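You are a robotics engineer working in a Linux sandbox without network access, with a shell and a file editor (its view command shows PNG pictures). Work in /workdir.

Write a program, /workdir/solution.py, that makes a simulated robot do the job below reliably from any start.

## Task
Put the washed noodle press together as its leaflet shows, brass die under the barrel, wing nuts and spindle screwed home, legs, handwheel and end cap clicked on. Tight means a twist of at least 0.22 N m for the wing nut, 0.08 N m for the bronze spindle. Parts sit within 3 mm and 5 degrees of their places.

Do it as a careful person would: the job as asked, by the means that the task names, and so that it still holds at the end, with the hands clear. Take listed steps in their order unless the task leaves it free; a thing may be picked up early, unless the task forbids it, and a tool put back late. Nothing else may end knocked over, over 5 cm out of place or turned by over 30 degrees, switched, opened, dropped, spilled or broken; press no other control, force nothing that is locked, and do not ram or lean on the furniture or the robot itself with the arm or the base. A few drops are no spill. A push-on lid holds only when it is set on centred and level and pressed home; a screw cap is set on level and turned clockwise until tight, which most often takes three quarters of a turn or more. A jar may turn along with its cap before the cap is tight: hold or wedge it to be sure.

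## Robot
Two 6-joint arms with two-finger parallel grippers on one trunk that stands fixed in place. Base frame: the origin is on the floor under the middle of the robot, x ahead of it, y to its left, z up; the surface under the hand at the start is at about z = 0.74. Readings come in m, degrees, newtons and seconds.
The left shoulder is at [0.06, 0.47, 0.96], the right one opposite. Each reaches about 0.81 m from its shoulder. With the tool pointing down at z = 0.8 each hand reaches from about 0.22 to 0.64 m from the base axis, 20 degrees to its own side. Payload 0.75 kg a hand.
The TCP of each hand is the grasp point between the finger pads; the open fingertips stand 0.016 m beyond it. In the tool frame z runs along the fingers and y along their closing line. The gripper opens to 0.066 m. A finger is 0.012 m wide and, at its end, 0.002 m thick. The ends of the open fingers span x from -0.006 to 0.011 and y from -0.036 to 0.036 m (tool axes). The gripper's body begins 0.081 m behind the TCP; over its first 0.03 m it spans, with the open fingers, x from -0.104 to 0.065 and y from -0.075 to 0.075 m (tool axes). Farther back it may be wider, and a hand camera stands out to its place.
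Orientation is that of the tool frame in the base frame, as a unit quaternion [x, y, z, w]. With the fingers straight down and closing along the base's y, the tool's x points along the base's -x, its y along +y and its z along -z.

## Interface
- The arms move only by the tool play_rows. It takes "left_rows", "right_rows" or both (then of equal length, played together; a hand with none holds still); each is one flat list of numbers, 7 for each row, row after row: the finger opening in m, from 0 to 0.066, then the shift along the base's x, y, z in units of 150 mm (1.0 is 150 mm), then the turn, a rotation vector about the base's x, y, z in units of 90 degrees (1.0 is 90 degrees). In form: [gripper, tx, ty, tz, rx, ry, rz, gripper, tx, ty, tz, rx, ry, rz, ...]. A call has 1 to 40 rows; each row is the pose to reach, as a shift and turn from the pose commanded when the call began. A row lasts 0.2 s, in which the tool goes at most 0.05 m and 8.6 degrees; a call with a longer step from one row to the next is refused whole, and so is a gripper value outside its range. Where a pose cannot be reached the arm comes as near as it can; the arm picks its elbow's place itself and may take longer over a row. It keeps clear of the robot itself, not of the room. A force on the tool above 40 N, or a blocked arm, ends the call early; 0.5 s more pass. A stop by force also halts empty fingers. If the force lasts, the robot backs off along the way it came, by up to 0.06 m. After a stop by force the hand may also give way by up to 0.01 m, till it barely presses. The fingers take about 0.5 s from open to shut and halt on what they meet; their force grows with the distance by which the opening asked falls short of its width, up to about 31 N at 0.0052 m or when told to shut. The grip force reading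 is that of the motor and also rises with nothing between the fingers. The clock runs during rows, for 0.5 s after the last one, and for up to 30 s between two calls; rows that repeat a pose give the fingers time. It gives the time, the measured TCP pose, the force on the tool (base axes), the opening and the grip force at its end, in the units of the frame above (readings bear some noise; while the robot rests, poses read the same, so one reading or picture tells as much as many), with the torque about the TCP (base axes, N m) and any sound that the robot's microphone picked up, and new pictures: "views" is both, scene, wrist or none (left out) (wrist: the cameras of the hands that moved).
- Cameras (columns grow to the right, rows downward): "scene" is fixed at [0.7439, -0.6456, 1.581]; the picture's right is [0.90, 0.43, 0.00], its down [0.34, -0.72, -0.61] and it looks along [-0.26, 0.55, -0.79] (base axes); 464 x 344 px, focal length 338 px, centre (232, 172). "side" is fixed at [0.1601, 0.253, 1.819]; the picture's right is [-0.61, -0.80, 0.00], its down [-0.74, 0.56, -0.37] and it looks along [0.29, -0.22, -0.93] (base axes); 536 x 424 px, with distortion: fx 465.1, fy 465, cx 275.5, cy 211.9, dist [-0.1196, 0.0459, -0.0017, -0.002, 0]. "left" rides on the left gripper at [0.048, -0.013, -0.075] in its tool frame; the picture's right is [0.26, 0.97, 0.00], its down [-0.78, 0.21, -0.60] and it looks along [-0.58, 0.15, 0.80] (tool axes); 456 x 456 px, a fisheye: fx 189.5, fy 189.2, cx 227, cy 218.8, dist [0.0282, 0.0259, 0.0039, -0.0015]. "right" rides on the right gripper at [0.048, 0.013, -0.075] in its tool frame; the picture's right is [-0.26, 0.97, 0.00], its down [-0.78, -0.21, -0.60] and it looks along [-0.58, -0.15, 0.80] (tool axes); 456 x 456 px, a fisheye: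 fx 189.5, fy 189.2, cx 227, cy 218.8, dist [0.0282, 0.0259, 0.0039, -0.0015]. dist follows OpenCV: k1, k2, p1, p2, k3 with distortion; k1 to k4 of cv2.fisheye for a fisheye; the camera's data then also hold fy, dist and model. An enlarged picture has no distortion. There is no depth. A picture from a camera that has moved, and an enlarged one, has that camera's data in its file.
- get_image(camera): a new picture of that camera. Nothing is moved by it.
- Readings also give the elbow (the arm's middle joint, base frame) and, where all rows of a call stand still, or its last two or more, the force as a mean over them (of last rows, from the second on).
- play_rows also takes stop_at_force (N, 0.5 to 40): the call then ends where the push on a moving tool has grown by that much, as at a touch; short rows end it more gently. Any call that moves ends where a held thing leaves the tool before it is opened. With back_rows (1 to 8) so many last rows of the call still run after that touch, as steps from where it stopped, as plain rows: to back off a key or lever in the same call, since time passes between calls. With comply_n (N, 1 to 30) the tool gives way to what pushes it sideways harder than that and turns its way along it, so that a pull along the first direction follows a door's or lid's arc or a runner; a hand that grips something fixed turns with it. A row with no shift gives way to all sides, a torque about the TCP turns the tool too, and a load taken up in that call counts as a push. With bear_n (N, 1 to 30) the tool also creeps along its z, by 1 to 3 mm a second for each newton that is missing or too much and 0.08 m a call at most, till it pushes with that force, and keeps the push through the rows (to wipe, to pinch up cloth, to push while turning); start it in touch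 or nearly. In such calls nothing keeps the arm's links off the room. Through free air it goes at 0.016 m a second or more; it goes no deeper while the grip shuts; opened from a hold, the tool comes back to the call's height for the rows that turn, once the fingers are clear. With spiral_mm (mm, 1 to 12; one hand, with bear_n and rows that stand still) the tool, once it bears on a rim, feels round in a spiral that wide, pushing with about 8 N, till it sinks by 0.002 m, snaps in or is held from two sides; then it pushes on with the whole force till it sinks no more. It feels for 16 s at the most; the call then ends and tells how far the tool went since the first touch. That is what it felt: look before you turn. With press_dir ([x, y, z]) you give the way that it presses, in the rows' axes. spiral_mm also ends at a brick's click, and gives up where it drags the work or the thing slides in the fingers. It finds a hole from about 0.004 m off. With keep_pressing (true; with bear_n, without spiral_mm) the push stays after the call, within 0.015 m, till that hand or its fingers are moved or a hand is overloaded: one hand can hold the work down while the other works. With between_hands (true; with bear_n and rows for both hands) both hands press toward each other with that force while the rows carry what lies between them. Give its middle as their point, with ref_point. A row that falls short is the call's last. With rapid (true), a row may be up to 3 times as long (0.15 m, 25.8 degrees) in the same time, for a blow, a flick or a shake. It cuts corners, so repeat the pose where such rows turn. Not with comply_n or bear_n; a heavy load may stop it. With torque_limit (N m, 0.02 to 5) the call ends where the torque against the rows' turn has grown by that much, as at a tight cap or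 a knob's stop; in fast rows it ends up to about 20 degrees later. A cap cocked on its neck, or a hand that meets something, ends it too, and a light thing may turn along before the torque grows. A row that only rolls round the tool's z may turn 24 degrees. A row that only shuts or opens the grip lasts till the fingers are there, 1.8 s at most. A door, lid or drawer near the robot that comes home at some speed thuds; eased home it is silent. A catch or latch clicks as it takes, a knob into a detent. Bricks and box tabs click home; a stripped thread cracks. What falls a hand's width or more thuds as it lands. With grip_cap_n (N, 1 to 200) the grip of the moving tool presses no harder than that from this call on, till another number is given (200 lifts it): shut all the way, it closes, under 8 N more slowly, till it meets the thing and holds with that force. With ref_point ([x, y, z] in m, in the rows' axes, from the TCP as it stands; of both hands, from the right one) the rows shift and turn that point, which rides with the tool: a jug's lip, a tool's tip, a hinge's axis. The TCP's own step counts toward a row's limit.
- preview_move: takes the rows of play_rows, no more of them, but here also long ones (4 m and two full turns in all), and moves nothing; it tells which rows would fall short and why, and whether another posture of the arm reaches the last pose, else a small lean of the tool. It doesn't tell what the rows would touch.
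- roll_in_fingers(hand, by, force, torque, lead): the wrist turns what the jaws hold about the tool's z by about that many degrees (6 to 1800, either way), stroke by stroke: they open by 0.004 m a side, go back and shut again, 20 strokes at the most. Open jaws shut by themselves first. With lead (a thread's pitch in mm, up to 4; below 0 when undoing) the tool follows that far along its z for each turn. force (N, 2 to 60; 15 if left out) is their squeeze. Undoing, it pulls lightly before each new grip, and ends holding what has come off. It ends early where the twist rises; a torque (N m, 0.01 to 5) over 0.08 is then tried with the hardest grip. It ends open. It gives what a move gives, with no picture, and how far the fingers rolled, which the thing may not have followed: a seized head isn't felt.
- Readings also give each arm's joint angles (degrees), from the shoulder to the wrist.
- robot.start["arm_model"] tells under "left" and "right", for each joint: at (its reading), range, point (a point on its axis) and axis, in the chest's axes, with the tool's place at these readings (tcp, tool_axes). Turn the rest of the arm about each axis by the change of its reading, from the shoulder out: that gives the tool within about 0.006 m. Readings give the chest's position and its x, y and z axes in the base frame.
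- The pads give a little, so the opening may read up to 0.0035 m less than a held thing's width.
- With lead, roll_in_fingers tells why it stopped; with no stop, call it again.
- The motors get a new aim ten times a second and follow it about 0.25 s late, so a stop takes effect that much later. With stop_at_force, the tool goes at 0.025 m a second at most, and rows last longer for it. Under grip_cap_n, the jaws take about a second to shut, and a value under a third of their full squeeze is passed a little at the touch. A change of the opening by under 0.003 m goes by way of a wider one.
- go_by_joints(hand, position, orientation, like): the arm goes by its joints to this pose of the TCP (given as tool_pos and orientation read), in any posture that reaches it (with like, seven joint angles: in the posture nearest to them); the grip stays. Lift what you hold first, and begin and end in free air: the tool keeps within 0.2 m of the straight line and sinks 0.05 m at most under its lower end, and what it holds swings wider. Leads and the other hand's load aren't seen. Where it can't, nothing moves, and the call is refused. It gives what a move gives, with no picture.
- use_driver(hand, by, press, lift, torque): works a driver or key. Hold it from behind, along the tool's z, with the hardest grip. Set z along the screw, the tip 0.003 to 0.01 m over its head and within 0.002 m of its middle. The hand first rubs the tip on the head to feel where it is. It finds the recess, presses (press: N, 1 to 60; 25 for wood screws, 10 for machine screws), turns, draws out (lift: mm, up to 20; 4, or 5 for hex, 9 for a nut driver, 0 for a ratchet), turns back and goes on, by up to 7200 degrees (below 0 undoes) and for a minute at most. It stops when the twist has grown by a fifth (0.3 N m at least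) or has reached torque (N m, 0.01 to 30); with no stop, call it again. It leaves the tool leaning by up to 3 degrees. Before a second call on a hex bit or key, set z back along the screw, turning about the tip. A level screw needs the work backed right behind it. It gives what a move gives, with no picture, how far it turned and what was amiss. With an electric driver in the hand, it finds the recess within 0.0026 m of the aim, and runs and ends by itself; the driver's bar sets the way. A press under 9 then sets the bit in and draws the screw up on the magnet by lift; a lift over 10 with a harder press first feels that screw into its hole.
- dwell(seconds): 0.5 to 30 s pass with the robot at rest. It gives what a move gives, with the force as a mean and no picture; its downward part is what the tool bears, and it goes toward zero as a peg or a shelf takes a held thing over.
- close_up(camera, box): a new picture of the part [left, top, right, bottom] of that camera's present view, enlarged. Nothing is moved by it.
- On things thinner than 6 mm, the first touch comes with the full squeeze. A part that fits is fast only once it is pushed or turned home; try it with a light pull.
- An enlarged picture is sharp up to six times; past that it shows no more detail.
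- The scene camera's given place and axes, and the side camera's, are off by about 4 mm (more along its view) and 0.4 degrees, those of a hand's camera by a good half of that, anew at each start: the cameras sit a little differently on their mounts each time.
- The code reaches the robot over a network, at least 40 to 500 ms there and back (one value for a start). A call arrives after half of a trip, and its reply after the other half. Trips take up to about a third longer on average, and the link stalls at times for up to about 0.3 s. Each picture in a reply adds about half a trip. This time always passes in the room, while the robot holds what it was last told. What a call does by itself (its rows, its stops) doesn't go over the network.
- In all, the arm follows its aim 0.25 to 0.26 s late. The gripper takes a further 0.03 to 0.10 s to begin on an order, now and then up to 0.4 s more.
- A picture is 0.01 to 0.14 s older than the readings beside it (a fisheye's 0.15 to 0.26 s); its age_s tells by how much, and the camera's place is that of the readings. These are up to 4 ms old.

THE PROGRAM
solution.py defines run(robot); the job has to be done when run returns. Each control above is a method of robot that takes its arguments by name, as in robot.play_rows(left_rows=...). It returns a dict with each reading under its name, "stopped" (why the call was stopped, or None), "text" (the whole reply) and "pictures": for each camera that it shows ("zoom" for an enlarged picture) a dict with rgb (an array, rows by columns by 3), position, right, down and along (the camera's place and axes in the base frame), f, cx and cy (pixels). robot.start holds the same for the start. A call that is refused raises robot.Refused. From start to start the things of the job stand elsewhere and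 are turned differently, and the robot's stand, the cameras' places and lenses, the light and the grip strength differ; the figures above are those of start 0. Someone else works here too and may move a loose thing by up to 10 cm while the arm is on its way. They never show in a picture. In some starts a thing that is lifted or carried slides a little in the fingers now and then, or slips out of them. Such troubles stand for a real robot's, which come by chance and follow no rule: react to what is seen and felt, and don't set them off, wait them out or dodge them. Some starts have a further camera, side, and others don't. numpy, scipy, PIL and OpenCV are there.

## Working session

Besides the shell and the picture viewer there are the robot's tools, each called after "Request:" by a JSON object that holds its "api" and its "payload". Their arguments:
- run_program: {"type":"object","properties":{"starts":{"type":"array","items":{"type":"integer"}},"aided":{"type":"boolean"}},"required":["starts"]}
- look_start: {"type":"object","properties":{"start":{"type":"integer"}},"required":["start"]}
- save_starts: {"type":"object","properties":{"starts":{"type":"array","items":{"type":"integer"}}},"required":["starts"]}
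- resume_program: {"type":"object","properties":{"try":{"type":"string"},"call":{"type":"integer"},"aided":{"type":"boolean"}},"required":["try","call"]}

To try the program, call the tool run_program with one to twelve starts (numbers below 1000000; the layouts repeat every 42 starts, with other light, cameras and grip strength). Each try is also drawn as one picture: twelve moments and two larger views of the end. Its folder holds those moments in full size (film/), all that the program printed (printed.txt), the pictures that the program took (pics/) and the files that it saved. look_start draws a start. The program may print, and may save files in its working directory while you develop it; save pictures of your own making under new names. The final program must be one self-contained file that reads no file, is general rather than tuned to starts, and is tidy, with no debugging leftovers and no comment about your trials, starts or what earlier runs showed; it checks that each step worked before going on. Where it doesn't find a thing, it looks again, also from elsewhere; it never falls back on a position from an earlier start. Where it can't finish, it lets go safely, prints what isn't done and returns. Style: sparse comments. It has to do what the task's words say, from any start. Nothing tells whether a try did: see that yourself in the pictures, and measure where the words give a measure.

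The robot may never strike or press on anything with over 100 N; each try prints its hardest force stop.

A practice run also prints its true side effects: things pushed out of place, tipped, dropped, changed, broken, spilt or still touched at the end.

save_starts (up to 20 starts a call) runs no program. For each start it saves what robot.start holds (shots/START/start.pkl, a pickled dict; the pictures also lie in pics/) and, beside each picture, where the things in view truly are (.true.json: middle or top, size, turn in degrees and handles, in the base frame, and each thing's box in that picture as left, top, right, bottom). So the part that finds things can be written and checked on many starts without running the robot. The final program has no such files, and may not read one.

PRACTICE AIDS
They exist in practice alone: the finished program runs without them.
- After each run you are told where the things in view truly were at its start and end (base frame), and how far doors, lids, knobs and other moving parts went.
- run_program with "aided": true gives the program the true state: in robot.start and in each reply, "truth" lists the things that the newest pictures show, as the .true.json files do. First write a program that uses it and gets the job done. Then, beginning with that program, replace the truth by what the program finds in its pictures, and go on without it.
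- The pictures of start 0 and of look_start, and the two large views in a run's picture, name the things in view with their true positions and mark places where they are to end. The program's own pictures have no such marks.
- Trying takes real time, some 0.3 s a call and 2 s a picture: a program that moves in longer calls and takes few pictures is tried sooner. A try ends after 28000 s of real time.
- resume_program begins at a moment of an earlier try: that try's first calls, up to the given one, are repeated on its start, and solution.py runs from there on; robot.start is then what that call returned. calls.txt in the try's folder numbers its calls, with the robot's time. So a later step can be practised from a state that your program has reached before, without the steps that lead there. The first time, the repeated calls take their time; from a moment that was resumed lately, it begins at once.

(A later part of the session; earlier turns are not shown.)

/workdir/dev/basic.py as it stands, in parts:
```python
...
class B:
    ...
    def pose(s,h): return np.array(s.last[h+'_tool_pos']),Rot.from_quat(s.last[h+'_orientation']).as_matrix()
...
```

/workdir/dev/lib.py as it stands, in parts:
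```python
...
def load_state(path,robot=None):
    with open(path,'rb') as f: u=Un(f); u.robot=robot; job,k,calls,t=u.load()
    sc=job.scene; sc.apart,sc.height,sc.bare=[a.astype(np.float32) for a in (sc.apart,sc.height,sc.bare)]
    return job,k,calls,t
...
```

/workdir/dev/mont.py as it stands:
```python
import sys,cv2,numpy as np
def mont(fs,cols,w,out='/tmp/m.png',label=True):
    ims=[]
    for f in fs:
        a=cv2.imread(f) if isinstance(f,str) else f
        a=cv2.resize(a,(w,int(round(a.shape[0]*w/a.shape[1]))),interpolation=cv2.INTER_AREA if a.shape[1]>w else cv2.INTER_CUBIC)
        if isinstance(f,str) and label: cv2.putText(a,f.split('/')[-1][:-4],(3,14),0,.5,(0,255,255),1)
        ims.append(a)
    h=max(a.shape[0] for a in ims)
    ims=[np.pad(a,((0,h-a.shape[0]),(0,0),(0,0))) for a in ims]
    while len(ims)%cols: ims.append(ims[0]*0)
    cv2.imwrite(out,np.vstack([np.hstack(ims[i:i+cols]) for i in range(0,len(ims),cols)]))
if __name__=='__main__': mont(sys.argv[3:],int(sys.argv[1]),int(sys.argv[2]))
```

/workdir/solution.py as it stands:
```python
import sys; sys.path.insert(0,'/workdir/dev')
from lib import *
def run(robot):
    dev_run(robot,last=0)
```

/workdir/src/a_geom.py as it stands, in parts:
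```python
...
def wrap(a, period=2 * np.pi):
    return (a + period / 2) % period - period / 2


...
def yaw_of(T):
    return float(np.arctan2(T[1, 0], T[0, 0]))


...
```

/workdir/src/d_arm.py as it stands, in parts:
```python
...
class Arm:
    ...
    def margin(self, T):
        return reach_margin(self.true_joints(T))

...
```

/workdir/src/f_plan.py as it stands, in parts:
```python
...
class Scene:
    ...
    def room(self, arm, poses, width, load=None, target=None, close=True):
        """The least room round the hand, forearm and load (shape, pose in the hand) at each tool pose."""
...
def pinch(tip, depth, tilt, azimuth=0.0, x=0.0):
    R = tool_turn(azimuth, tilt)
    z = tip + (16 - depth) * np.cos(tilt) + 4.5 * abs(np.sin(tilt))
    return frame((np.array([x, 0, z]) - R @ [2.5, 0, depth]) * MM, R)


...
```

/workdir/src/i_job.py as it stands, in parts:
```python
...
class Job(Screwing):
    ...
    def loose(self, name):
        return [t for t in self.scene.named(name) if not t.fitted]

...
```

Request:
{"api": "run_program", "payload": {"starts": [4,6,8,9,10,11,13,16,19]}}

```text
start 4: the program ran to its end; ended at 171 s after 88 calls; force stops 0; side effects: none; picture: runs/027_start4/film.png
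truly, at the start (base frame, m): green press base middle [0.459, -0.004, 0.756], turned -92.0 degrees; white catch dish middle [0.345, 0.292, 0.754], turned -90.0 degrees; press table middle [0.571, 0.266, 0.807], turned -111.0 degrees; brass die middle [0.325, 0.04, 0.749], turned -98.0 degrees; black die middle [0.362, -0.26, 0.749], turned -111.0 degrees; white die middle [0.328, -0.159, 0.749], turned 160.0 degrees; orange seal middle [0.325, 0.112, 0.752], turned -90.0 degrees; steel barrel middle [0.332, 0.194, 0.775], turned -86.0 degrees; cream piston middle [0.449, -0.162, 0.778], turned -107.0 degrees; blue barrel lid middle [0.467, -0.242, 0.748], turned -88.0 degrees; green yoke middle [0.619, -0.292, 0.747], turned 89.0 degrees; steel leg middle [0.373, 0.363, 0.775], turned 179.0 degrees; steel leg middle [0.451, 0.325, 0.775], turned 37.0 degrees; steel leg middle [0.432, 0.232, 0.775], turned 47.0 degrees; steel leg middle [0.4, 0.184, 0.775], turned -105.0 degrees; wing nut middle [0.512, -0.426, 0.749], turned -70.0 degrees
truly, at the end (base frame, m): green press base middle [0.459, -0.004, 0.756], turned -92.0 degrees; white catch dish middle [0.345, 0.292, 0.754], turned -90.0 degrees; press table middle [0.571, 0.266, 0.807], turned -111.0 degrees; brass die middle [0.325, 0.04, 0.749], turned -98.0 degrees; black die middle [0.362, -0.26, 0.749], turned -111.0 degrees; white die middle [0.328, -0.159, 0.749], turned 160.0 degrees; orange seal middle [0.325, 0.112, 0.752], turned -90.0 degrees; steel barrel middle [0.332, 0.194, 0.775], turned -86.0 degrees; cream piston middle [0.449, -0.162, 0.778], turned -107.0 degrees; blue barrel lid middle [0.467, -0.242, 0.748], turned -88.0 degrees; green yoke middle [0.619, -0.292, 0.747], turned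 89.0 degrees; steel leg middle [0.373, 0.363, 0.775], turned 179.0 degrees; steel leg middle [0.451, 0.325, 0.775], turned 37.0 degrees; steel leg middle [0.432, 0.232, 0.775], turned 47.0 degrees; steel leg middle [0.4, 0.184, 0.775], turned -105.0 degrees; wing nut middle [0.512, -0.426, 0.749], turned -70.0 degrees
ok calls 88 t 171 real 232 cpu 122

start 6: the program ran to its end; ended at 65 s after 38 calls; force stops 0; side effects: none; picture: runs/027_start6/film.png
truly, at the start (base frame, m): green press base middle [0.529, -0.041, 0.756], turned 11.0 degrees; white catch dish middle [0.335, 0.263, 0.754], turned -50.0 degrees; press table middle [0.594, 0.198, 0.807], turned -92.0 degrees; brass die middle [0.35, -0.065, 0.749], turned -165.0 degrees; black die middle [0.329, -0.306, 0.749], turned 77.0 degrees; white die middle [0.316, -0.205, 0.749], turned 178.0 degrees; orange seal middle [0.316, 0.017, 0.752], turned -99.0 degrees; steel barrel middle [0.33, 0.146, 0.775], turned -81.0 degrees; cream piston middle [0.411, -0.218, 0.778], turned -85.0 degrees; blue barrel lid middle [0.52, -0.238, 0.748], turned -101.0 degrees; green yoke middle [0.627, -0.238, 0.747], turned -82.0 degrees; steel leg middle [0.471, 0.293, 0.775], turned 157.0 degrees; steel leg middle [0.457, 0.221, 0.775], turned -89.0 degrees; steel leg middle [0.408, 0.1, 0.775], turned -54.0 degrees; steel leg middle [0.5, 0.12, 0.775], turned 31.0 degrees; wing nut middle [0.719, -0.357, 0.749], turned -90.0 degrees
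truly, at the end (base frame, m): green press base middle [0.529, -0.041, 0.756], turned 11.0 degrees; white catch dish middle [0.335, 0.263, 0.754], turned -50.0 degrees; press table middle [0.594, 0.198, 0.807], turned -92.0 degrees; brass die middle [0.35, -0.065, 0.749], turned -165.0 degrees; black die middle [0.329, -0.306, 0.749], turned 77.0 degrees; white die middle [0.316, -0.205, 0.749], turned 178.0 degrees; orange seal middle [0.316, 0.017, 0.752], turned -99.0 degrees; steel barrel middle [0.33, 0.146, 0.775], turned -81.0 degrees; cream piston middle [0.411, -0.218, 0.778], turned -85.0 degrees; blue barrel lid middle [0.52, -0.238, 0.748], turned -101.0 degrees; green yoke middle [0.627, -0.238, 0.747], turned -82.0 degrees; steel leg middle [0.471, 0.293, 0.775], turned 157.0 degrees; steel leg middle [0.457, 0.221, 0.775], turned -89.0 degrees; steel leg middle [0.408, 0.1, 0.775], turned -54.0 degrees; steel leg middle [0.5, 0.12, 0.775], turned 31.0 degrees; wing nut middle [0.719, -0.357, 0.749], turned -90.0 degrees
ok calls 38 t 64 real 63 cpu 12

start 8: the program ran to its end; ended at 81 s after 33 calls; force stops 0; side effects: none; picture: runs/027_start8/film.png
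truly, at the start (base frame, m): green press base middle [0.54, 0.03, 0.756], turned 9.0 degrees; white catch dish middle [0.359, 0.365, 0.754], turned -90.0 degrees; press table middle [0.575, 0.302, 0.807], turned -95.0 degrees; brass die middle [0.373, 0.053, 0.749], turned -1.0 degrees; black die middle [0.377, -0.045, 0.749], turned 60.0 degrees; white die middle [0.396, -0.22, 0.749], turned 4.0 degrees; orange seal middle [0.36, 0.143, 0.752], turned -90.0 degrees; steel barrel middle [0.353, 0.246, 0.775], turned -87.0 degrees; cream piston middle [0.482, -0.134, 0.778], turned -61.0 degrees; blue barrel lid middle [0.579, -0.194, 0.748], turned -95.0 degrees; green yoke middle [0.704, -0.175, 0.747], turned -76.0 degrees; steel leg middle [0.467, 0.393, 0.775], turned 151.0 degrees; steel leg middle [0.466, 0.319, 0.775], turned -81.0 degrees; steel leg middle [0.481, 0.251, 0.775], turned -92.0 degrees; steel leg middle [0.453, 0.199, 0.775], turned 171.0 degrees; wing nut middle [0.689, -0.29, 0.749], turned -178.0 degrees
truly, at the end (base frame, m): green press base middle [0.54, 0.03, 0.756], turned 9.0 degrees; white catch dish middle [0.359, 0.365, 0.754], turned -90.0 degrees; press table middle [0.575, 0.302, 0.807], turned -95.0 degrees; brass die middle [0.373, 0.053, 0.749], turned -1.0 degrees; black die middle [0.377, -0.045, 0.749], turned 60.0 degrees; white die middle [0.396, -0.22, 0.749], turned 4.0 degrees; orange seal middle [0.36, 0.143, 0.752], turned -90.0 degrees; steel barrel middle [0.353, 0.246, 0.775], turned -87.0 degrees; cream piston middle [0.482, -0.134, 0.778], turned -61.0 degrees; blue barrel lid middle [0.579, -0.194, 0.748], turned -95.0 degrees; green yoke middle [0.704, -0.175, 0.747], turned -76.0 degrees; steel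 leg middle [0.467, 0.393, 0.775], turned 151.0 degrees; steel leg middle [0.466, 0.319, 0.775], turned -81.0 degrees; steel leg middle [0.481, 0.251, 0.775], turned -92.0 degrees; steel leg middle [0.453, 0.199, 0.775], turned 171.0 degrees; wing nut middle [0.689, -0.29, 0.749], turned -178.0 degrees
ok calls 33 t 80 real 66 cpu 12

start 9: the program ran to its end; ended at 81 s after 35 calls; force stops 0; side effects: none; picture: runs/027_start9/film.png
truly, at the start (base frame, m): green press base middle [0.558, -0.051, 0.756], turned -179.0 degrees; white catch dish middle [0.457, 0.255, 0.754], turned -93.0 degrees; press table middle [0.62, 0.196, 0.807], turned -110.0 degrees; brass die middle [0.351, -0.013, 0.749], turned -60.0 degrees; black die middle [0.355, -0.09, 0.749], turned -165.0 degrees; white die middle [0.376, -0.247, 0.749], turned -51.0 degrees; orange seal middle [0.375, 0.062, 0.752], turned -90.0 degrees; steel barrel middle [0.378, 0.143, 0.775], turned -82.0 degrees; cream piston middle [0.485, -0.316, 0.778], turned 169.0 degrees; blue barrel lid middle [0.584, -0.232, 0.748], turned -106.0 degrees; green yoke middle [0.67, -0.247, 0.747], turned -92.0 degrees; steel leg middle [0.376, 0.311, 0.775], turned -115.0 degrees; steel leg middle [0.444, 0.159, 0.775], turned -79.0 degrees; steel leg middle [0.473, 0.07, 0.775], turned -123.0 degrees; steel leg middle [0.501, 0.123, 0.775], turned 66.0 degrees; wing nut middle [0.394, -0.315, 0.749], turned -137.0 degrees
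truly, at the end (base frame, m): green press base middle [0.558, -0.051, 0.756], turned -179.0 degrees; white catch dish middle [0.457, 0.255, 0.754], turned -93.0 degrees; press table middle [0.62, 0.196, 0.807], turned -110.0 degrees; brass die middle [0.351, -0.013, 0.749], turned -60.0 degrees; black die middle [0.355, -0.09, 0.749], turned -165.0 degrees; white die middle [0.376, -0.247, 0.749], turned -51.0 degrees; orange seal middle [0.375, 0.062, 0.752], turned -90.0 degrees; steel barrel middle [0.378, 0.143, 0.775], turned -82.0 degrees; cream piston middle [0.485, -0.316, 0.778], turned 169.0 degrees; blue barrel lid middle [0.584, -0.232, 0.748], turned -106.0 degrees; green yoke middle [0.67, -0.247, 0.747], turned -92.0 degrees; steel leg middle [0.376, 0.311, 0.775], turned -115.0 degrees; steel leg middle [0.444, 0.159, 0.775], turned -79.0 degrees; steel leg middle [0.473, 0.07, 0.775], turned -123.0 degrees; steel leg middle [0.501, 0.123, 0.775], turned 66.0 degrees; wing nut middle [0.394, -0.315, 0.749], turned -137.0 degrees
ok calls 35 t 80 real 80 cpu 13

start 10: the program ran to its end; ended at 115 s after 68 calls; force stops 0; side effects: none; picture: runs/027_start10/film.png
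truly, at the start (base frame, m): green press base middle [0.521, -0.001, 0.756], turned -91.0 degrees; white catch dish middle [0.328, 0.307, 0.754], turned -85.0 degrees; press table middle [0.733, 0.289, 0.807], turned -4.0 degrees; brass die middle [0.413, -0.147, 0.749], turned 86.0 degrees; black die middle [0.539, 0.187, 0.749], turned -134.0 degrees; white die middle [0.426, -0.217, 0.749], turned -98.0 degrees; orange seal middle [0.306, -0.007, 0.752], turned -60.0 degrees; steel barrel middle [0.349, 0.194, 0.775], turned -92.0 degrees; cream piston middle [0.317, -0.232, 0.778], turned 117.0 degrees; blue barrel lid middle [0.324, -0.142, 0.748], turned -57.0 degrees; green yoke middle [0.519, -0.201, 0.747], turned -112.0 degrees; steel leg middle [0.541, 0.281, 0.775], turned -85.0 degrees; steel leg middle [0.5, 0.296, 0.775], turned -102.0 degrees; steel leg middle [0.442, 0.247, 0.775], turned 79.0 degrees; steel leg middle [0.384, 0.118, 0.775], turned -111.0 degrees; wing nut middle [0.618, -0.163, 0.749], turned 173.0 degrees
truly, at the end (base frame, m): green press base middle [0.521, -0.001, 0.756], turned -91.0 degrees; white catch dish middle [0.328, 0.307, 0.754], turned -85.0 degrees; press table middle [0.733, 0.289, 0.807], turned -4.0 degrees; brass die middle [0.413, -0.147, 0.749], turned 86.0 degrees; black die middle [0.539, 0.187, 0.749], turned -134.0 degrees; white die middle [0.426, -0.217, 0.749], turned -98.0 degrees; orange seal middle [0.306, -0.007, 0.752], turned -60.0 degrees; steel barrel middle [0.349, 0.194, 0.775], turned -92.0 degrees; cream piston middle [0.317, -0.232, 0.778], turned 117.0 degrees; blue barrel lid middle [0.324, -0.142, 0.748], turned -57.0 degrees; green yoke middle [0.519, -0.201, 0.747], turned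 -112.0 degrees; steel leg middle [0.541, 0.281, 0.775], turned -85.0 degrees; steel leg middle [0.5, 0.296, 0.775], turned -102.0 degrees; steel leg middle [0.442, 0.247, 0.775], turned 79.0 degrees; steel leg middle [0.384, 0.118, 0.775], turned -111.0 degrees; wing nut middle [0.618, -0.163, 0.749], turned 173.0 degrees
ok calls 68 t 115 real 123 cpu 41

start 11: the program ran to its end; ended at 82 s after 38 calls; force stops 0; side effects: none; picture: runs/027_start11/film.png
truly, at the start (base frame, m): green press base middle [0.536, 0.001, 0.756], turned 86.0 degrees; white catch dish middle [0.316, 0.324, 0.754], turned 107.0 degrees; press table middle [0.548, 0.273, 0.807], turned -86.0 degrees; brass die middle [0.311, 0.042, 0.749], turned -88.0 degrees; black die middle [0.311, -0.036, 0.749], turned -171.0 degrees; white die middle [0.308, -0.142, 0.749], turned 13.0 degrees; orange seal middle [0.383, 0.118, 0.752], turned -77.0 degrees; steel barrel middle [0.346, 0.211, 0.775], turned 175.0 degrees; cream piston middle [0.312, -0.27, 0.778], turned 139.0 degrees; blue barrel lid middle [0.472, -0.177, 0.748], turned 161.0 degrees; green yoke middle [0.581, -0.225, 0.747], turned -93.0 degrees; steel leg middle [0.399, 0.33, 0.775], turned 172.0 degrees; steel leg middle [0.44, 0.184, 0.775], turned 151.0 degrees; steel leg middle [0.448, 0.283, 0.775], turned -84.0 degrees; steel leg middle [0.409, 0.009, 0.775], turned -23.0 degrees; wing nut middle [0.497, -0.339, 0.749], turned 106.0 degrees
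truly, at the end (base frame, m): green press base middle [0.536, 0.001, 0.756], turned 86.0 degrees; white catch dish middle [0.316, 0.324, 0.754], turned 107.0 degrees; press table middle [0.548, 0.273, 0.807], turned -86.0 degrees; brass die middle [0.311, 0.042, 0.749], turned -88.0 degrees; black die middle [0.311, -0.036, 0.749], turned -171.0 degrees; white die middle [0.308, -0.142, 0.749], turned 13.0 degrees; orange seal middle [0.383, 0.118, 0.752], turned -77.0 degrees; steel barrel middle [0.346, 0.211, 0.775], turned 175.0 degrees; cream piston middle [0.312, -0.27, 0.778], turned 139.0 degrees; blue barrel lid middle [0.472, -0.177, 0.748], turned 161.0 degrees; green yoke middle [0.581, -0.225, 0.747], turned -93.0 degrees; steel leg middle [0.399, 0.33, 0.775], turned 172.0 degrees; steel leg middle [0.44, 0.184, 0.775], turned 151.0 degrees; steel leg middle [0.448, 0.283, 0.775], turned -84.0 degrees; steel leg middle [0.409, 0.009, 0.775], turned -23.0 degrees; wing nut middle [0.497, -0.339, 0.749], turned 106.0 degrees
ok calls 38 t 82 real 86 cpu 14

start 13: the program ran to its end; ended at 69 s after 38 calls; force stops 0; side effects: none; picture: runs/027_start13/film.png
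truly, at the start (base frame, m): green press base middle [0.495, -0.058, 0.756], turned -90.0 degrees; white catch dish middle [0.318, 0.269, 0.754], turned -161.0 degrees; press table middle [0.532, 0.208, 0.807], turned -90.0 degrees; brass die middle [0.311, -0.018, 0.749], turned -35.0 degrees; black die middle [0.352, -0.119, 0.749], turned -67.0 degrees; white die middle [0.321, -0.274, 0.749], turned -159.0 degrees; orange seal middle [0.325, 0.062, 0.752], turned -90.0 degrees; steel barrel middle [0.311, 0.145, 0.775], turned -19.0 degrees; cream piston middle [0.475, -0.214, 0.778], turned -105.0 degrees; blue barrel lid middle [0.482, -0.296, 0.748], turned -15.0 degrees; green yoke middle [0.665, -0.254, 0.747], turned -86.0 degrees; steel leg middle [0.404, 0.296, 0.775], turned 19.0 degrees; steel leg middle [0.417, 0.171, 0.775], turned -107.0 degrees; steel leg middle [0.484, 0.081, 0.775], turned -109.0 degrees; steel leg middle [0.383, 0.074, 0.775], turned -88.0 degrees; wing nut middle [0.64, -0.103, 0.749], turned -145.0 degrees
truly, at the end (base frame, m): green press base middle [0.495, -0.058, 0.756], turned -90.0 degrees; white catch dish middle [0.318, 0.269, 0.754], turned -161.0 degrees; press table middle [0.532, 0.208, 0.807], turned -90.0 degrees; brass die middle [0.311, -0.018, 0.749], turned -35.0 degrees; black die middle [0.352, -0.119, 0.749], turned -67.0 degrees; white die middle [0.321, -0.274, 0.749], turned -159.0 degrees; orange seal middle [0.325, 0.062, 0.752], turned -90.0 degrees; steel barrel middle [0.311, 0.145, 0.775], turned -19.0 degrees; cream piston middle [0.475, -0.214, 0.778], turned -105.0 degrees; blue barrel lid middle [0.482, -0.296, 0.748], turned -15.0 degrees; green yoke middle [0.665, -0.254, 0.747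], turned -86.0 degrees; steel leg middle [0.404, 0.296, 0.775], turned 19.0 degrees; steel leg middle [0.417, 0.171, 0.775], turned -107.0 degrees; steel leg middle [0.484, 0.081, 0.775], turned -109.0 degrees; steel leg middle [0.383, 0.074, 0.775], turned -88.0 degrees; wing nut middle [0.64, -0.103, 0.749], turned -145.0 degrees
ok calls 38 t 68 real 78 cpu 14

start 16: the program ran to its end; ended at 74 s after 31 calls; force stops 0; side effects: none; picture: runs/027_start16/film.png
truly, at the start (base frame, m): green press base middle [0.495, 0.142, 0.756], turned -90.0 degrees; white catch dish middle [0.333, 0.471, 0.754], turned -82.0 degrees; press table middle [0.555, 0.38, 0.807], turned -94.0 degrees; brass die middle [0.328, 0.177, 0.749], turned -103.0 degrees; black die middle [0.356, 0.104, 0.749], turned 115.0 degrees; white die middle [0.407, -0.091, 0.749], turned -90.0 degrees; orange seal middle [0.299, 0.271, 0.752], turned -105.0 degrees; steel barrel middle [0.369, 0.354, 0.775], turned 0.0 degrees; cream piston middle [0.522, -0.012, 0.778], turned -83.0 degrees; blue barrel lid middle [0.513, -0.091, 0.748], turned -89.0 degrees; green yoke middle [0.604, -0.072, 0.747], turned -95.0 degrees; steel leg middle [0.658, 0.487, 0.775], turned 88.0 degrees; steel leg middle [0.443, 0.442, 0.775], turned 45.0 degrees; steel leg middle [0.436, 0.394, 0.775], turned -79.0 degrees; steel leg middle [0.444, 0.329, 0.775], turned -46.0 degrees; wing nut middle [0.307, -0.194, 0.749], turned 39.0 degrees
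truly, at the end (base frame, m): green press base middle [0.495, 0.142, 0.756], turned -90.0 degrees; white catch dish middle [0.333, 0.471, 0.754], turned -82.0 degrees; press table middle [0.555, 0.38, 0.807], turned -94.0 degrees; brass die middle [0.328, 0.177, 0.749], turned -103.0 degrees; black die middle [0.356, 0.104, 0.749], turned 115.0 degrees; white die middle [0.407, -0.091, 0.749], turned -90.0 degrees; orange seal middle [0.299, 0.271, 0.752], turned -105.0 degrees; steel barrel middle [0.369, 0.354, 0.775], turned 0.0 degrees; cream piston middle [0.522, -0.012, 0.778], turned -83.0 degrees; blue barrel lid middle [0.513, -0.091, 0.748], turned -89.0 degrees; green yoke middle [0.604, -0.072, 0.747], turned -95.0 degrees; steel leg middle [0.658, 0.487, 0.775], turned 88.0 degrees; steel leg middle [0.443, 0.442, 0.775], turned 45.0 degrees; steel leg middle [0.436, 0.394, 0.775], turned -79.0 degrees; steel leg middle [0.444, 0.329, 0.775], turned -46.0 degrees; wing nut middle [0.307, -0.194, 0.749], turned 39.0 degrees
ok calls 31 t 73 real 75 cpu 14

start 19: the program ran to its end; ended at 66 s after 38 calls; force stops 0; side effects: none; picture: runs/027_start19/film.png
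truly, at the start (base frame, m): green press base middle [0.514, 0.095, 0.756], turned 19.0 degrees; white catch dish middle [0.325, 0.413, 0.754], turned -78.0 degrees; press table middle [0.574, 0.351, 0.807], turned -90.0 degrees; brass die middle [0.304, 0.14, 0.749], turned -81.0 degrees; black die middle [0.537, -0.067, 0.749], turned 4.0 degrees; white die middle [0.314, -0.08, 0.749], turned 174.0 degrees; orange seal middle [0.312, 0.217, 0.752], turned -74.0 degrees; steel barrel middle [0.343, 0.302, 0.775], turned -96.0 degrees; cream piston middle [0.413, -0.152, 0.778], turned -159.0 degrees; blue barrel lid middle [0.526, -0.137, 0.748], turned -87.0 degrees; green yoke middle [0.626, -0.157, 0.747], turned -93.0 degrees; steel leg middle [0.468, 0.439, 0.775], turned -139.0 degrees; steel leg middle [0.481, 0.343, 0.775], turned -81.0 degrees; steel leg middle [0.419, 0.345, 0.775], turned -98.0 degrees; steel leg middle [0.414, 0.256, 0.775], turned -121.0 degrees; wing nut middle [0.347, 0.004, 0.749], turned 49.0 degrees
truly, at the end (base frame, m): green press base middle [0.514, 0.095, 0.756], turned 19.0 degrees; white catch dish middle [0.325, 0.413, 0.754], turned -78.0 degrees; press table middle [0.574, 0.351, 0.807], turned -90.0 degrees; brass die middle [0.304, 0.14, 0.749], turned -81.0 degrees; black die middle [0.537, -0.067, 0.749], turned 4.0 degrees; white die middle [0.314, -0.08, 0.749], turned 174.0 degrees; orange seal middle [0.312, 0.217, 0.752], turned -74.0 degrees; steel barrel middle [0.343, 0.302, 0.775], turned -96.0 degrees; cream piston middle [0.413, -0.152, 0.778], turned -159.0 degrees; blue barrel lid middle [0.526, -0.137, 0.748], turned -87.0 degrees; green yoke middle [0.626, -0.157, 0.747], turned -93.0 degrees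; steel leg middle [0.468, 0.439, 0.775], turned -139.0 degrees; steel leg middle [0.481, 0.343, 0.775], turned -81.0 degrees; steel leg middle [0.419, 0.345, 0.775], turned -98.0 degrees; steel leg middle [0.414, 0.256, 0.775], turned -121.0 degrees; wing nut middle [0.347, 0.004, 0.749], turned 49.0 degrees
ok calls 38 t 65 real 51 cpu 13
```

```bash
cd /workdir; ls -ld --time-style=full-iso runs/027*; for d in runs/027*; do echo $d $(stat -c %y $d/solution.py | cut -c12-19) $(stat -c %y $d/log.txt | cut -c12-19) $(grep -h missing $d/log.txt); done
```

```text
drwxr-xr-x 5 agent agent 4096 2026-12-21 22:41:50.714701862 +0000 runs/027_start10
drwxr-xr-x 5 agent agent 4096 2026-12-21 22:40:32.966705354 +0000 runs/027_start11
drwxr-xr-x 5 agent agent 4096 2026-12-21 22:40:29.502705509 +0000 runs/027_start13
drwxr-xr-x 5 agent agent 4096 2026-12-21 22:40:23.286705789 +0000 runs/027_start16
drwxr-xr-x 5 agent agent 4096 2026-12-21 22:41:08.274703768 +0000 runs/027_start19
drwxr-xr-x 5 agent agent 4096 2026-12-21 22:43:40.786696919 +0000 runs/027_start4
drwxr-xr-x 5 agent agent 4096 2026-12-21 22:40:51.114704539 +0000 runs/027_start6
drwxr-xr-x 5 agent agent 4096 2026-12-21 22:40:54.086704405 +0000 runs/027_start8
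drwxr-xr-x 5 agent agent 4096 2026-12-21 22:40:32.362705381 +0000 runs/027_start9
runs/027_start10 22:39:38 22:41:42 17 11s missing ['wing nut']
runs/027_start11 22:39:00 22:40:27 19 15s missing []
runs/027_start13 22:39:04 22:40:23 19 13s missing []
runs/027_start16 22:39:00 22:40:16 12 14s missing []
runs/027_start19 22:40:09 22:41:02 19 12s missing []
runs/027_start4 22:39:38 22:43:31 16 13s missing ['wing nut']
runs/027_start6 22:39:41 22:40:45 19 13s missing []
runs/027_start8 22:39:40 22:40:47 14 16s missing []
runs/027_start9 22:39:05 22:40:26 16 14s missing []
```

```bash
cd /workdir/dev; export OMP_NUM_THREADS=1; for s in 4 6 8 9 10 11 13 16 19; do cp ../runs/027_start$s/state_0.pkl fake/state_f$s.pkl; done; (python3 s8.py 4,6,8,10 > /tmp/a.txt &  python3 s8.py 11,13,16,19 > /tmp/b.txt; wait); cat /tmp/a.txt /tmp/b.txt; grep 'wing nut' ../runs/027_start4/log.txt ../runs/027_start10/log.txt | cut -c1-120
```

```text
4 (28s) [0.65, 0.63] -92 leg:l20/3 leg:l50/11 leg:l10/2 leg:l35/5 dish:l24/4 table:l0/27>l50/10 seal:l45/12 brass:r40/10 barre:l30/8 pisto:r35/5 lid:r30/6 yoke:r40/10 wing :r25/7 wing :r40/8 spind:r35/4 handw:r35/6 end c:r35/10 black:r25/8 white:r5/8
6 (12s) [0.67, 0.65] 11 leg:l5/14>r40/6 leg:l40/6 leg:l15/2 leg:l30/4 dish:l27/4 table:l50/13 seal:r45/16 brass:l45/9 barre:r35/7 pisto:r45/7 lid:r35/7 yoke:r40/15 wing :r50/10 wing :r35/7 spind:r40/4 handw:r40/7 end c:r40/11 black:r30/9 white:r35/10
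8 (33s) [0.63, 0.71] 9 leg:l40/8 leg:l30/4 leg:l20/3 leg:l10/2 dish:l21/4 table:l0/27>l50/10 seal:l40/20 brass:l45/16 barre:l30/8 pisto:l50/10 lid:r50/11 yoke:XXXX(71,63) wing :r30/28>l35/11 wing :r35/22 spind:r50/7 handw:r55/10 end c:l40/10 black:r30/8 white:r45/12
10 (20s) [0.68, 0.68] -90 leg:l5/11>r30/3 leg:l30/4 leg:r35/4 leg:l15/2 dish:l27/5 table:XXXX(69,68) seal:l50/14 brass:r50/12 barre:l40/11 pisto:r50/6 lid:r45/9 yoke:r10/29>l50/15 wing :r40/13 wing :r50/12 spind:r45/5 handw:r50/7 end c:r50/11 black:l25/8 white:r25/8
11 (17s) [0.65, 0.65] 86 leg:l25/3 leg:l5/11>r25/2 leg:l10/2 leg:r15/2 dish:l24/4 table:l45/16 seal:l45/12 brass:l45/9 barre:l35/9 pisto:r45/6 lid:r40/7 yoke:r45/10 wing :l30/6 wing :r25/7 spind:r40/5 handw:r40/6 end c:r40/10 black:XXXX(50,68) white:XXXX(41,69)
13 (32s) [0.7, 0.62] -90 leg:l35/4 leg:l20/3 leg:r25/2 leg:l20/11>r10/2 dish:l35/6 table:l0/38>l60/22 seal:r45/12 brass:r45/9 barre:r30/7 pisto:r35/4 lid:r30/6 yoke:r35/20 wing :XXXX(69,58) wing :r40/9 spind:r35/4 handw:r35/6 end c:r35/10 black:r25/8 white:r5/9
16 (31s) [0.57, 0.77] -90 leg:l25/4 leg:l15/3 leg:l5/3 leg:l15/2 dish:l20/4 table:l5/8 seal:l5/11 brass:l5/8 barre:l15/5 pisto:l35/6 lid:r15/14>l15/5 yoke:r40/31>l20/7 wing :l25/6 wing :r5/20>l20/5 spind:r20/11>l25/2 handw:r5/15>l20/4 end c:l20/8 black:l5/9 white:l30/8
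19 (26s) [0.56, 0.74] 19 leg:l25/4 leg:l10/3 leg:l5/3 leg:l5/3 dish:l20/4 table:l0/8 seal:l0/11 brass:l0/8 barre:l10/5 pisto:l45/6 lid:r15/14>l15/5 yoke:r35/28>l25/7 wing :l20/7 wing :r45/9 spind:l25/2 handw:r10/15>l20/4 end c:r10/23>l20/8 black:r35/9 white:r55/23
../runs/027_start4/log.txt:16 13s found wing nut 0.83 [0.342 -0.361] 104.00
../runs/027_start4/log.txt:16 13s missing ['wing nut']
../runs/027_start4/log.txt:67 112s found wing nut 0.80 [0.342 -0.361] 104.00
../runs/027_start4/log.txt:88 171s found wing nut 0.79 [0.343 -0.361] 104.00
../runs/027_start4/log.txt:88 171s found wing nut 0.79 [0.343 -0.361] 104.00
../runs/027_start4/log.txt:88 171s found wing nut 0.64 [0.518 -0.432] 108.06
../runs/027_start10/log.txt:17 11s found wing nut 0.81 [0.619 -0.160] -8.00
../runs/027_start10/log.txt:17 11s missing ['wing nut']
../runs/027_start10/log.txt:68 115s found wing nut 0.80 [0.619 -0.160] -7.87
../runs/027_start10/log.txt:68 115s found wing nut 0.76 [0.476 -0.399] 111.62
```

```bash
cd /workdir/dev; export OMP_NUM_THREADS=1; cat > s13.py <<'E'
from lib import *
os.chdir('/workdir/dev/fake')
job=load_state('state_f9.pkl')[0]; sc=job.scene; th=job.loose('table')[0]; arm=job.arms[0]
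sc.things=[t for t in sc.things if t.name not in('leg','dish')]
print('yaw',yaw_of(th.pose)/DEG)
for tilt in (0,10,20,30,40,45,50,55):
    row=[]
    for a in range(0,360,10):
        T=th.pose@pinch(9.5,10,tilt*DEG,a*DEG); az=wrap(yaw_of(th.pose)+a*DEG)/DEG
        if -110<az<60: row.append((az,arm.margin(T)/MM,sc.room(arm,T,.066,target=th)[0]/MM,sc.room(arm,T,.059,target=th)[0]/MM))
    row.sort()
    if not tilt: print('  ',' '.join(f'{r[0]:10.0f}' for r in row))
    print(f'{tilt:2d}',' '.join(f'{r[1]:4.0f}/{r[2]:2.0f}/{r[3]:2.0f}' for r in row))
E
python3 s13.py
```

```text
yaw 69.35704067202562
         -101        -91        -81        -71        -61        -51        -41        -31        -21        -11         -1          9         19         29         39         49         59
 0  -29/-2/-2  -29/ 1/ 1  -29/ 5/ 5  -29/ 8/ 8  -29/ 3/ 3  -29/-6/-3  -29/-5/-6  -29/-5/-4  -29/-6/-3  -29/-5/-4  -29/-5/-6  -29/-6/-3  -29/ 3/ 3  -29/ 1/ 1  -29/-4/-4  -29/-4/-4  -29/-2/-2
10  -30/-0/-0  -30/-1/-1  -30/ 3/ 3  -27/-3/-3  -10/-4/-4   -4/-6/-5    0/-5/-6    2/-6/-5    2/-6/-4   -0/-6/-5   -4/-5/-6  -11/-6/-5  -30/-4/-4  -30/-3/-3  -30/-3/-3  -30/-4/-4  -30/-4/-4
20  -32/-4/-4  -16/-1/-1    4/-2/-6   16/-6/-6   23/-4/-5   29/-6/-4   32/-4/-6   34/-6/-5   34/-5/-4   32/-6/-5   29/-4/-6   23/-6/-4   15/-4/-5    3/-6/-6  -18/-2/-6  -32/-2/-2  -32/-4/-4
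30  -36/-4/-4   -1/-1/-1   17/-2/-5   29/-3/-6   38/-4/-5   44/-5/-5   37/-4/-5   32/-5/-4   33/-3/-0   37/-5/-4   44/-4/-5   37/-5/-5   28/-4/-5   16/-3/-6   -3/-2/-5  -36/-1/-1  -36/-4/-4
40  -42/-2/-2    1/-2/-2   20/-2/-6   34/-5/-6   42/-5/-4   28/-5/-4   16/-5/-6    7/-5/-2    7/ 4/ 5   17/-5/-2   29/-5/-6   43/-5/-4   33/-5/-4   19/-5/-6   -1/-2/-6  -42/-2/-2  -42/-2/-2
45  -46/-3/-3   -1/-1/-1   20/-2/-6   34/-2/-6   40/-4/-4   25/-6/-5   11/-5/-5   -3/-2/ 0   -2/ 6/ 8   12/-2/ 0   26/-5/-5   41/-6/-5   33/-4/-4   19/-2/-6   -3/-2/-6  -45/-1/-1  -45/-3/-3
50  -49/-3/-3   -3/-0/-0   18/-2/-6   33/-3/-6   41/-6/-5   26/-5/-6   13/-5/-4  -97/-1/ 3  -91/ 8/ 8   14/-1/ 3   27/-5/-4   42/-5/-6   32/-6/-5   17/-3/-6   -5/-2/-6  -49/-0/-0  -48/-3/-3
55  -53/ 1/ 1   -8/-1/-1   15/-2/-6   30/-2/-6   41/-5/-5   25/-5/-4  -44/-4/-3 -147/ 3/ 5 -146/ 8/ 8  -45/ 3/ 5   22/-4/-3   41/-5/-4   29/-5/-5   13/-2/-6  -10/-2/-6  -53/-1/-1  -52/ 1/ 1
```

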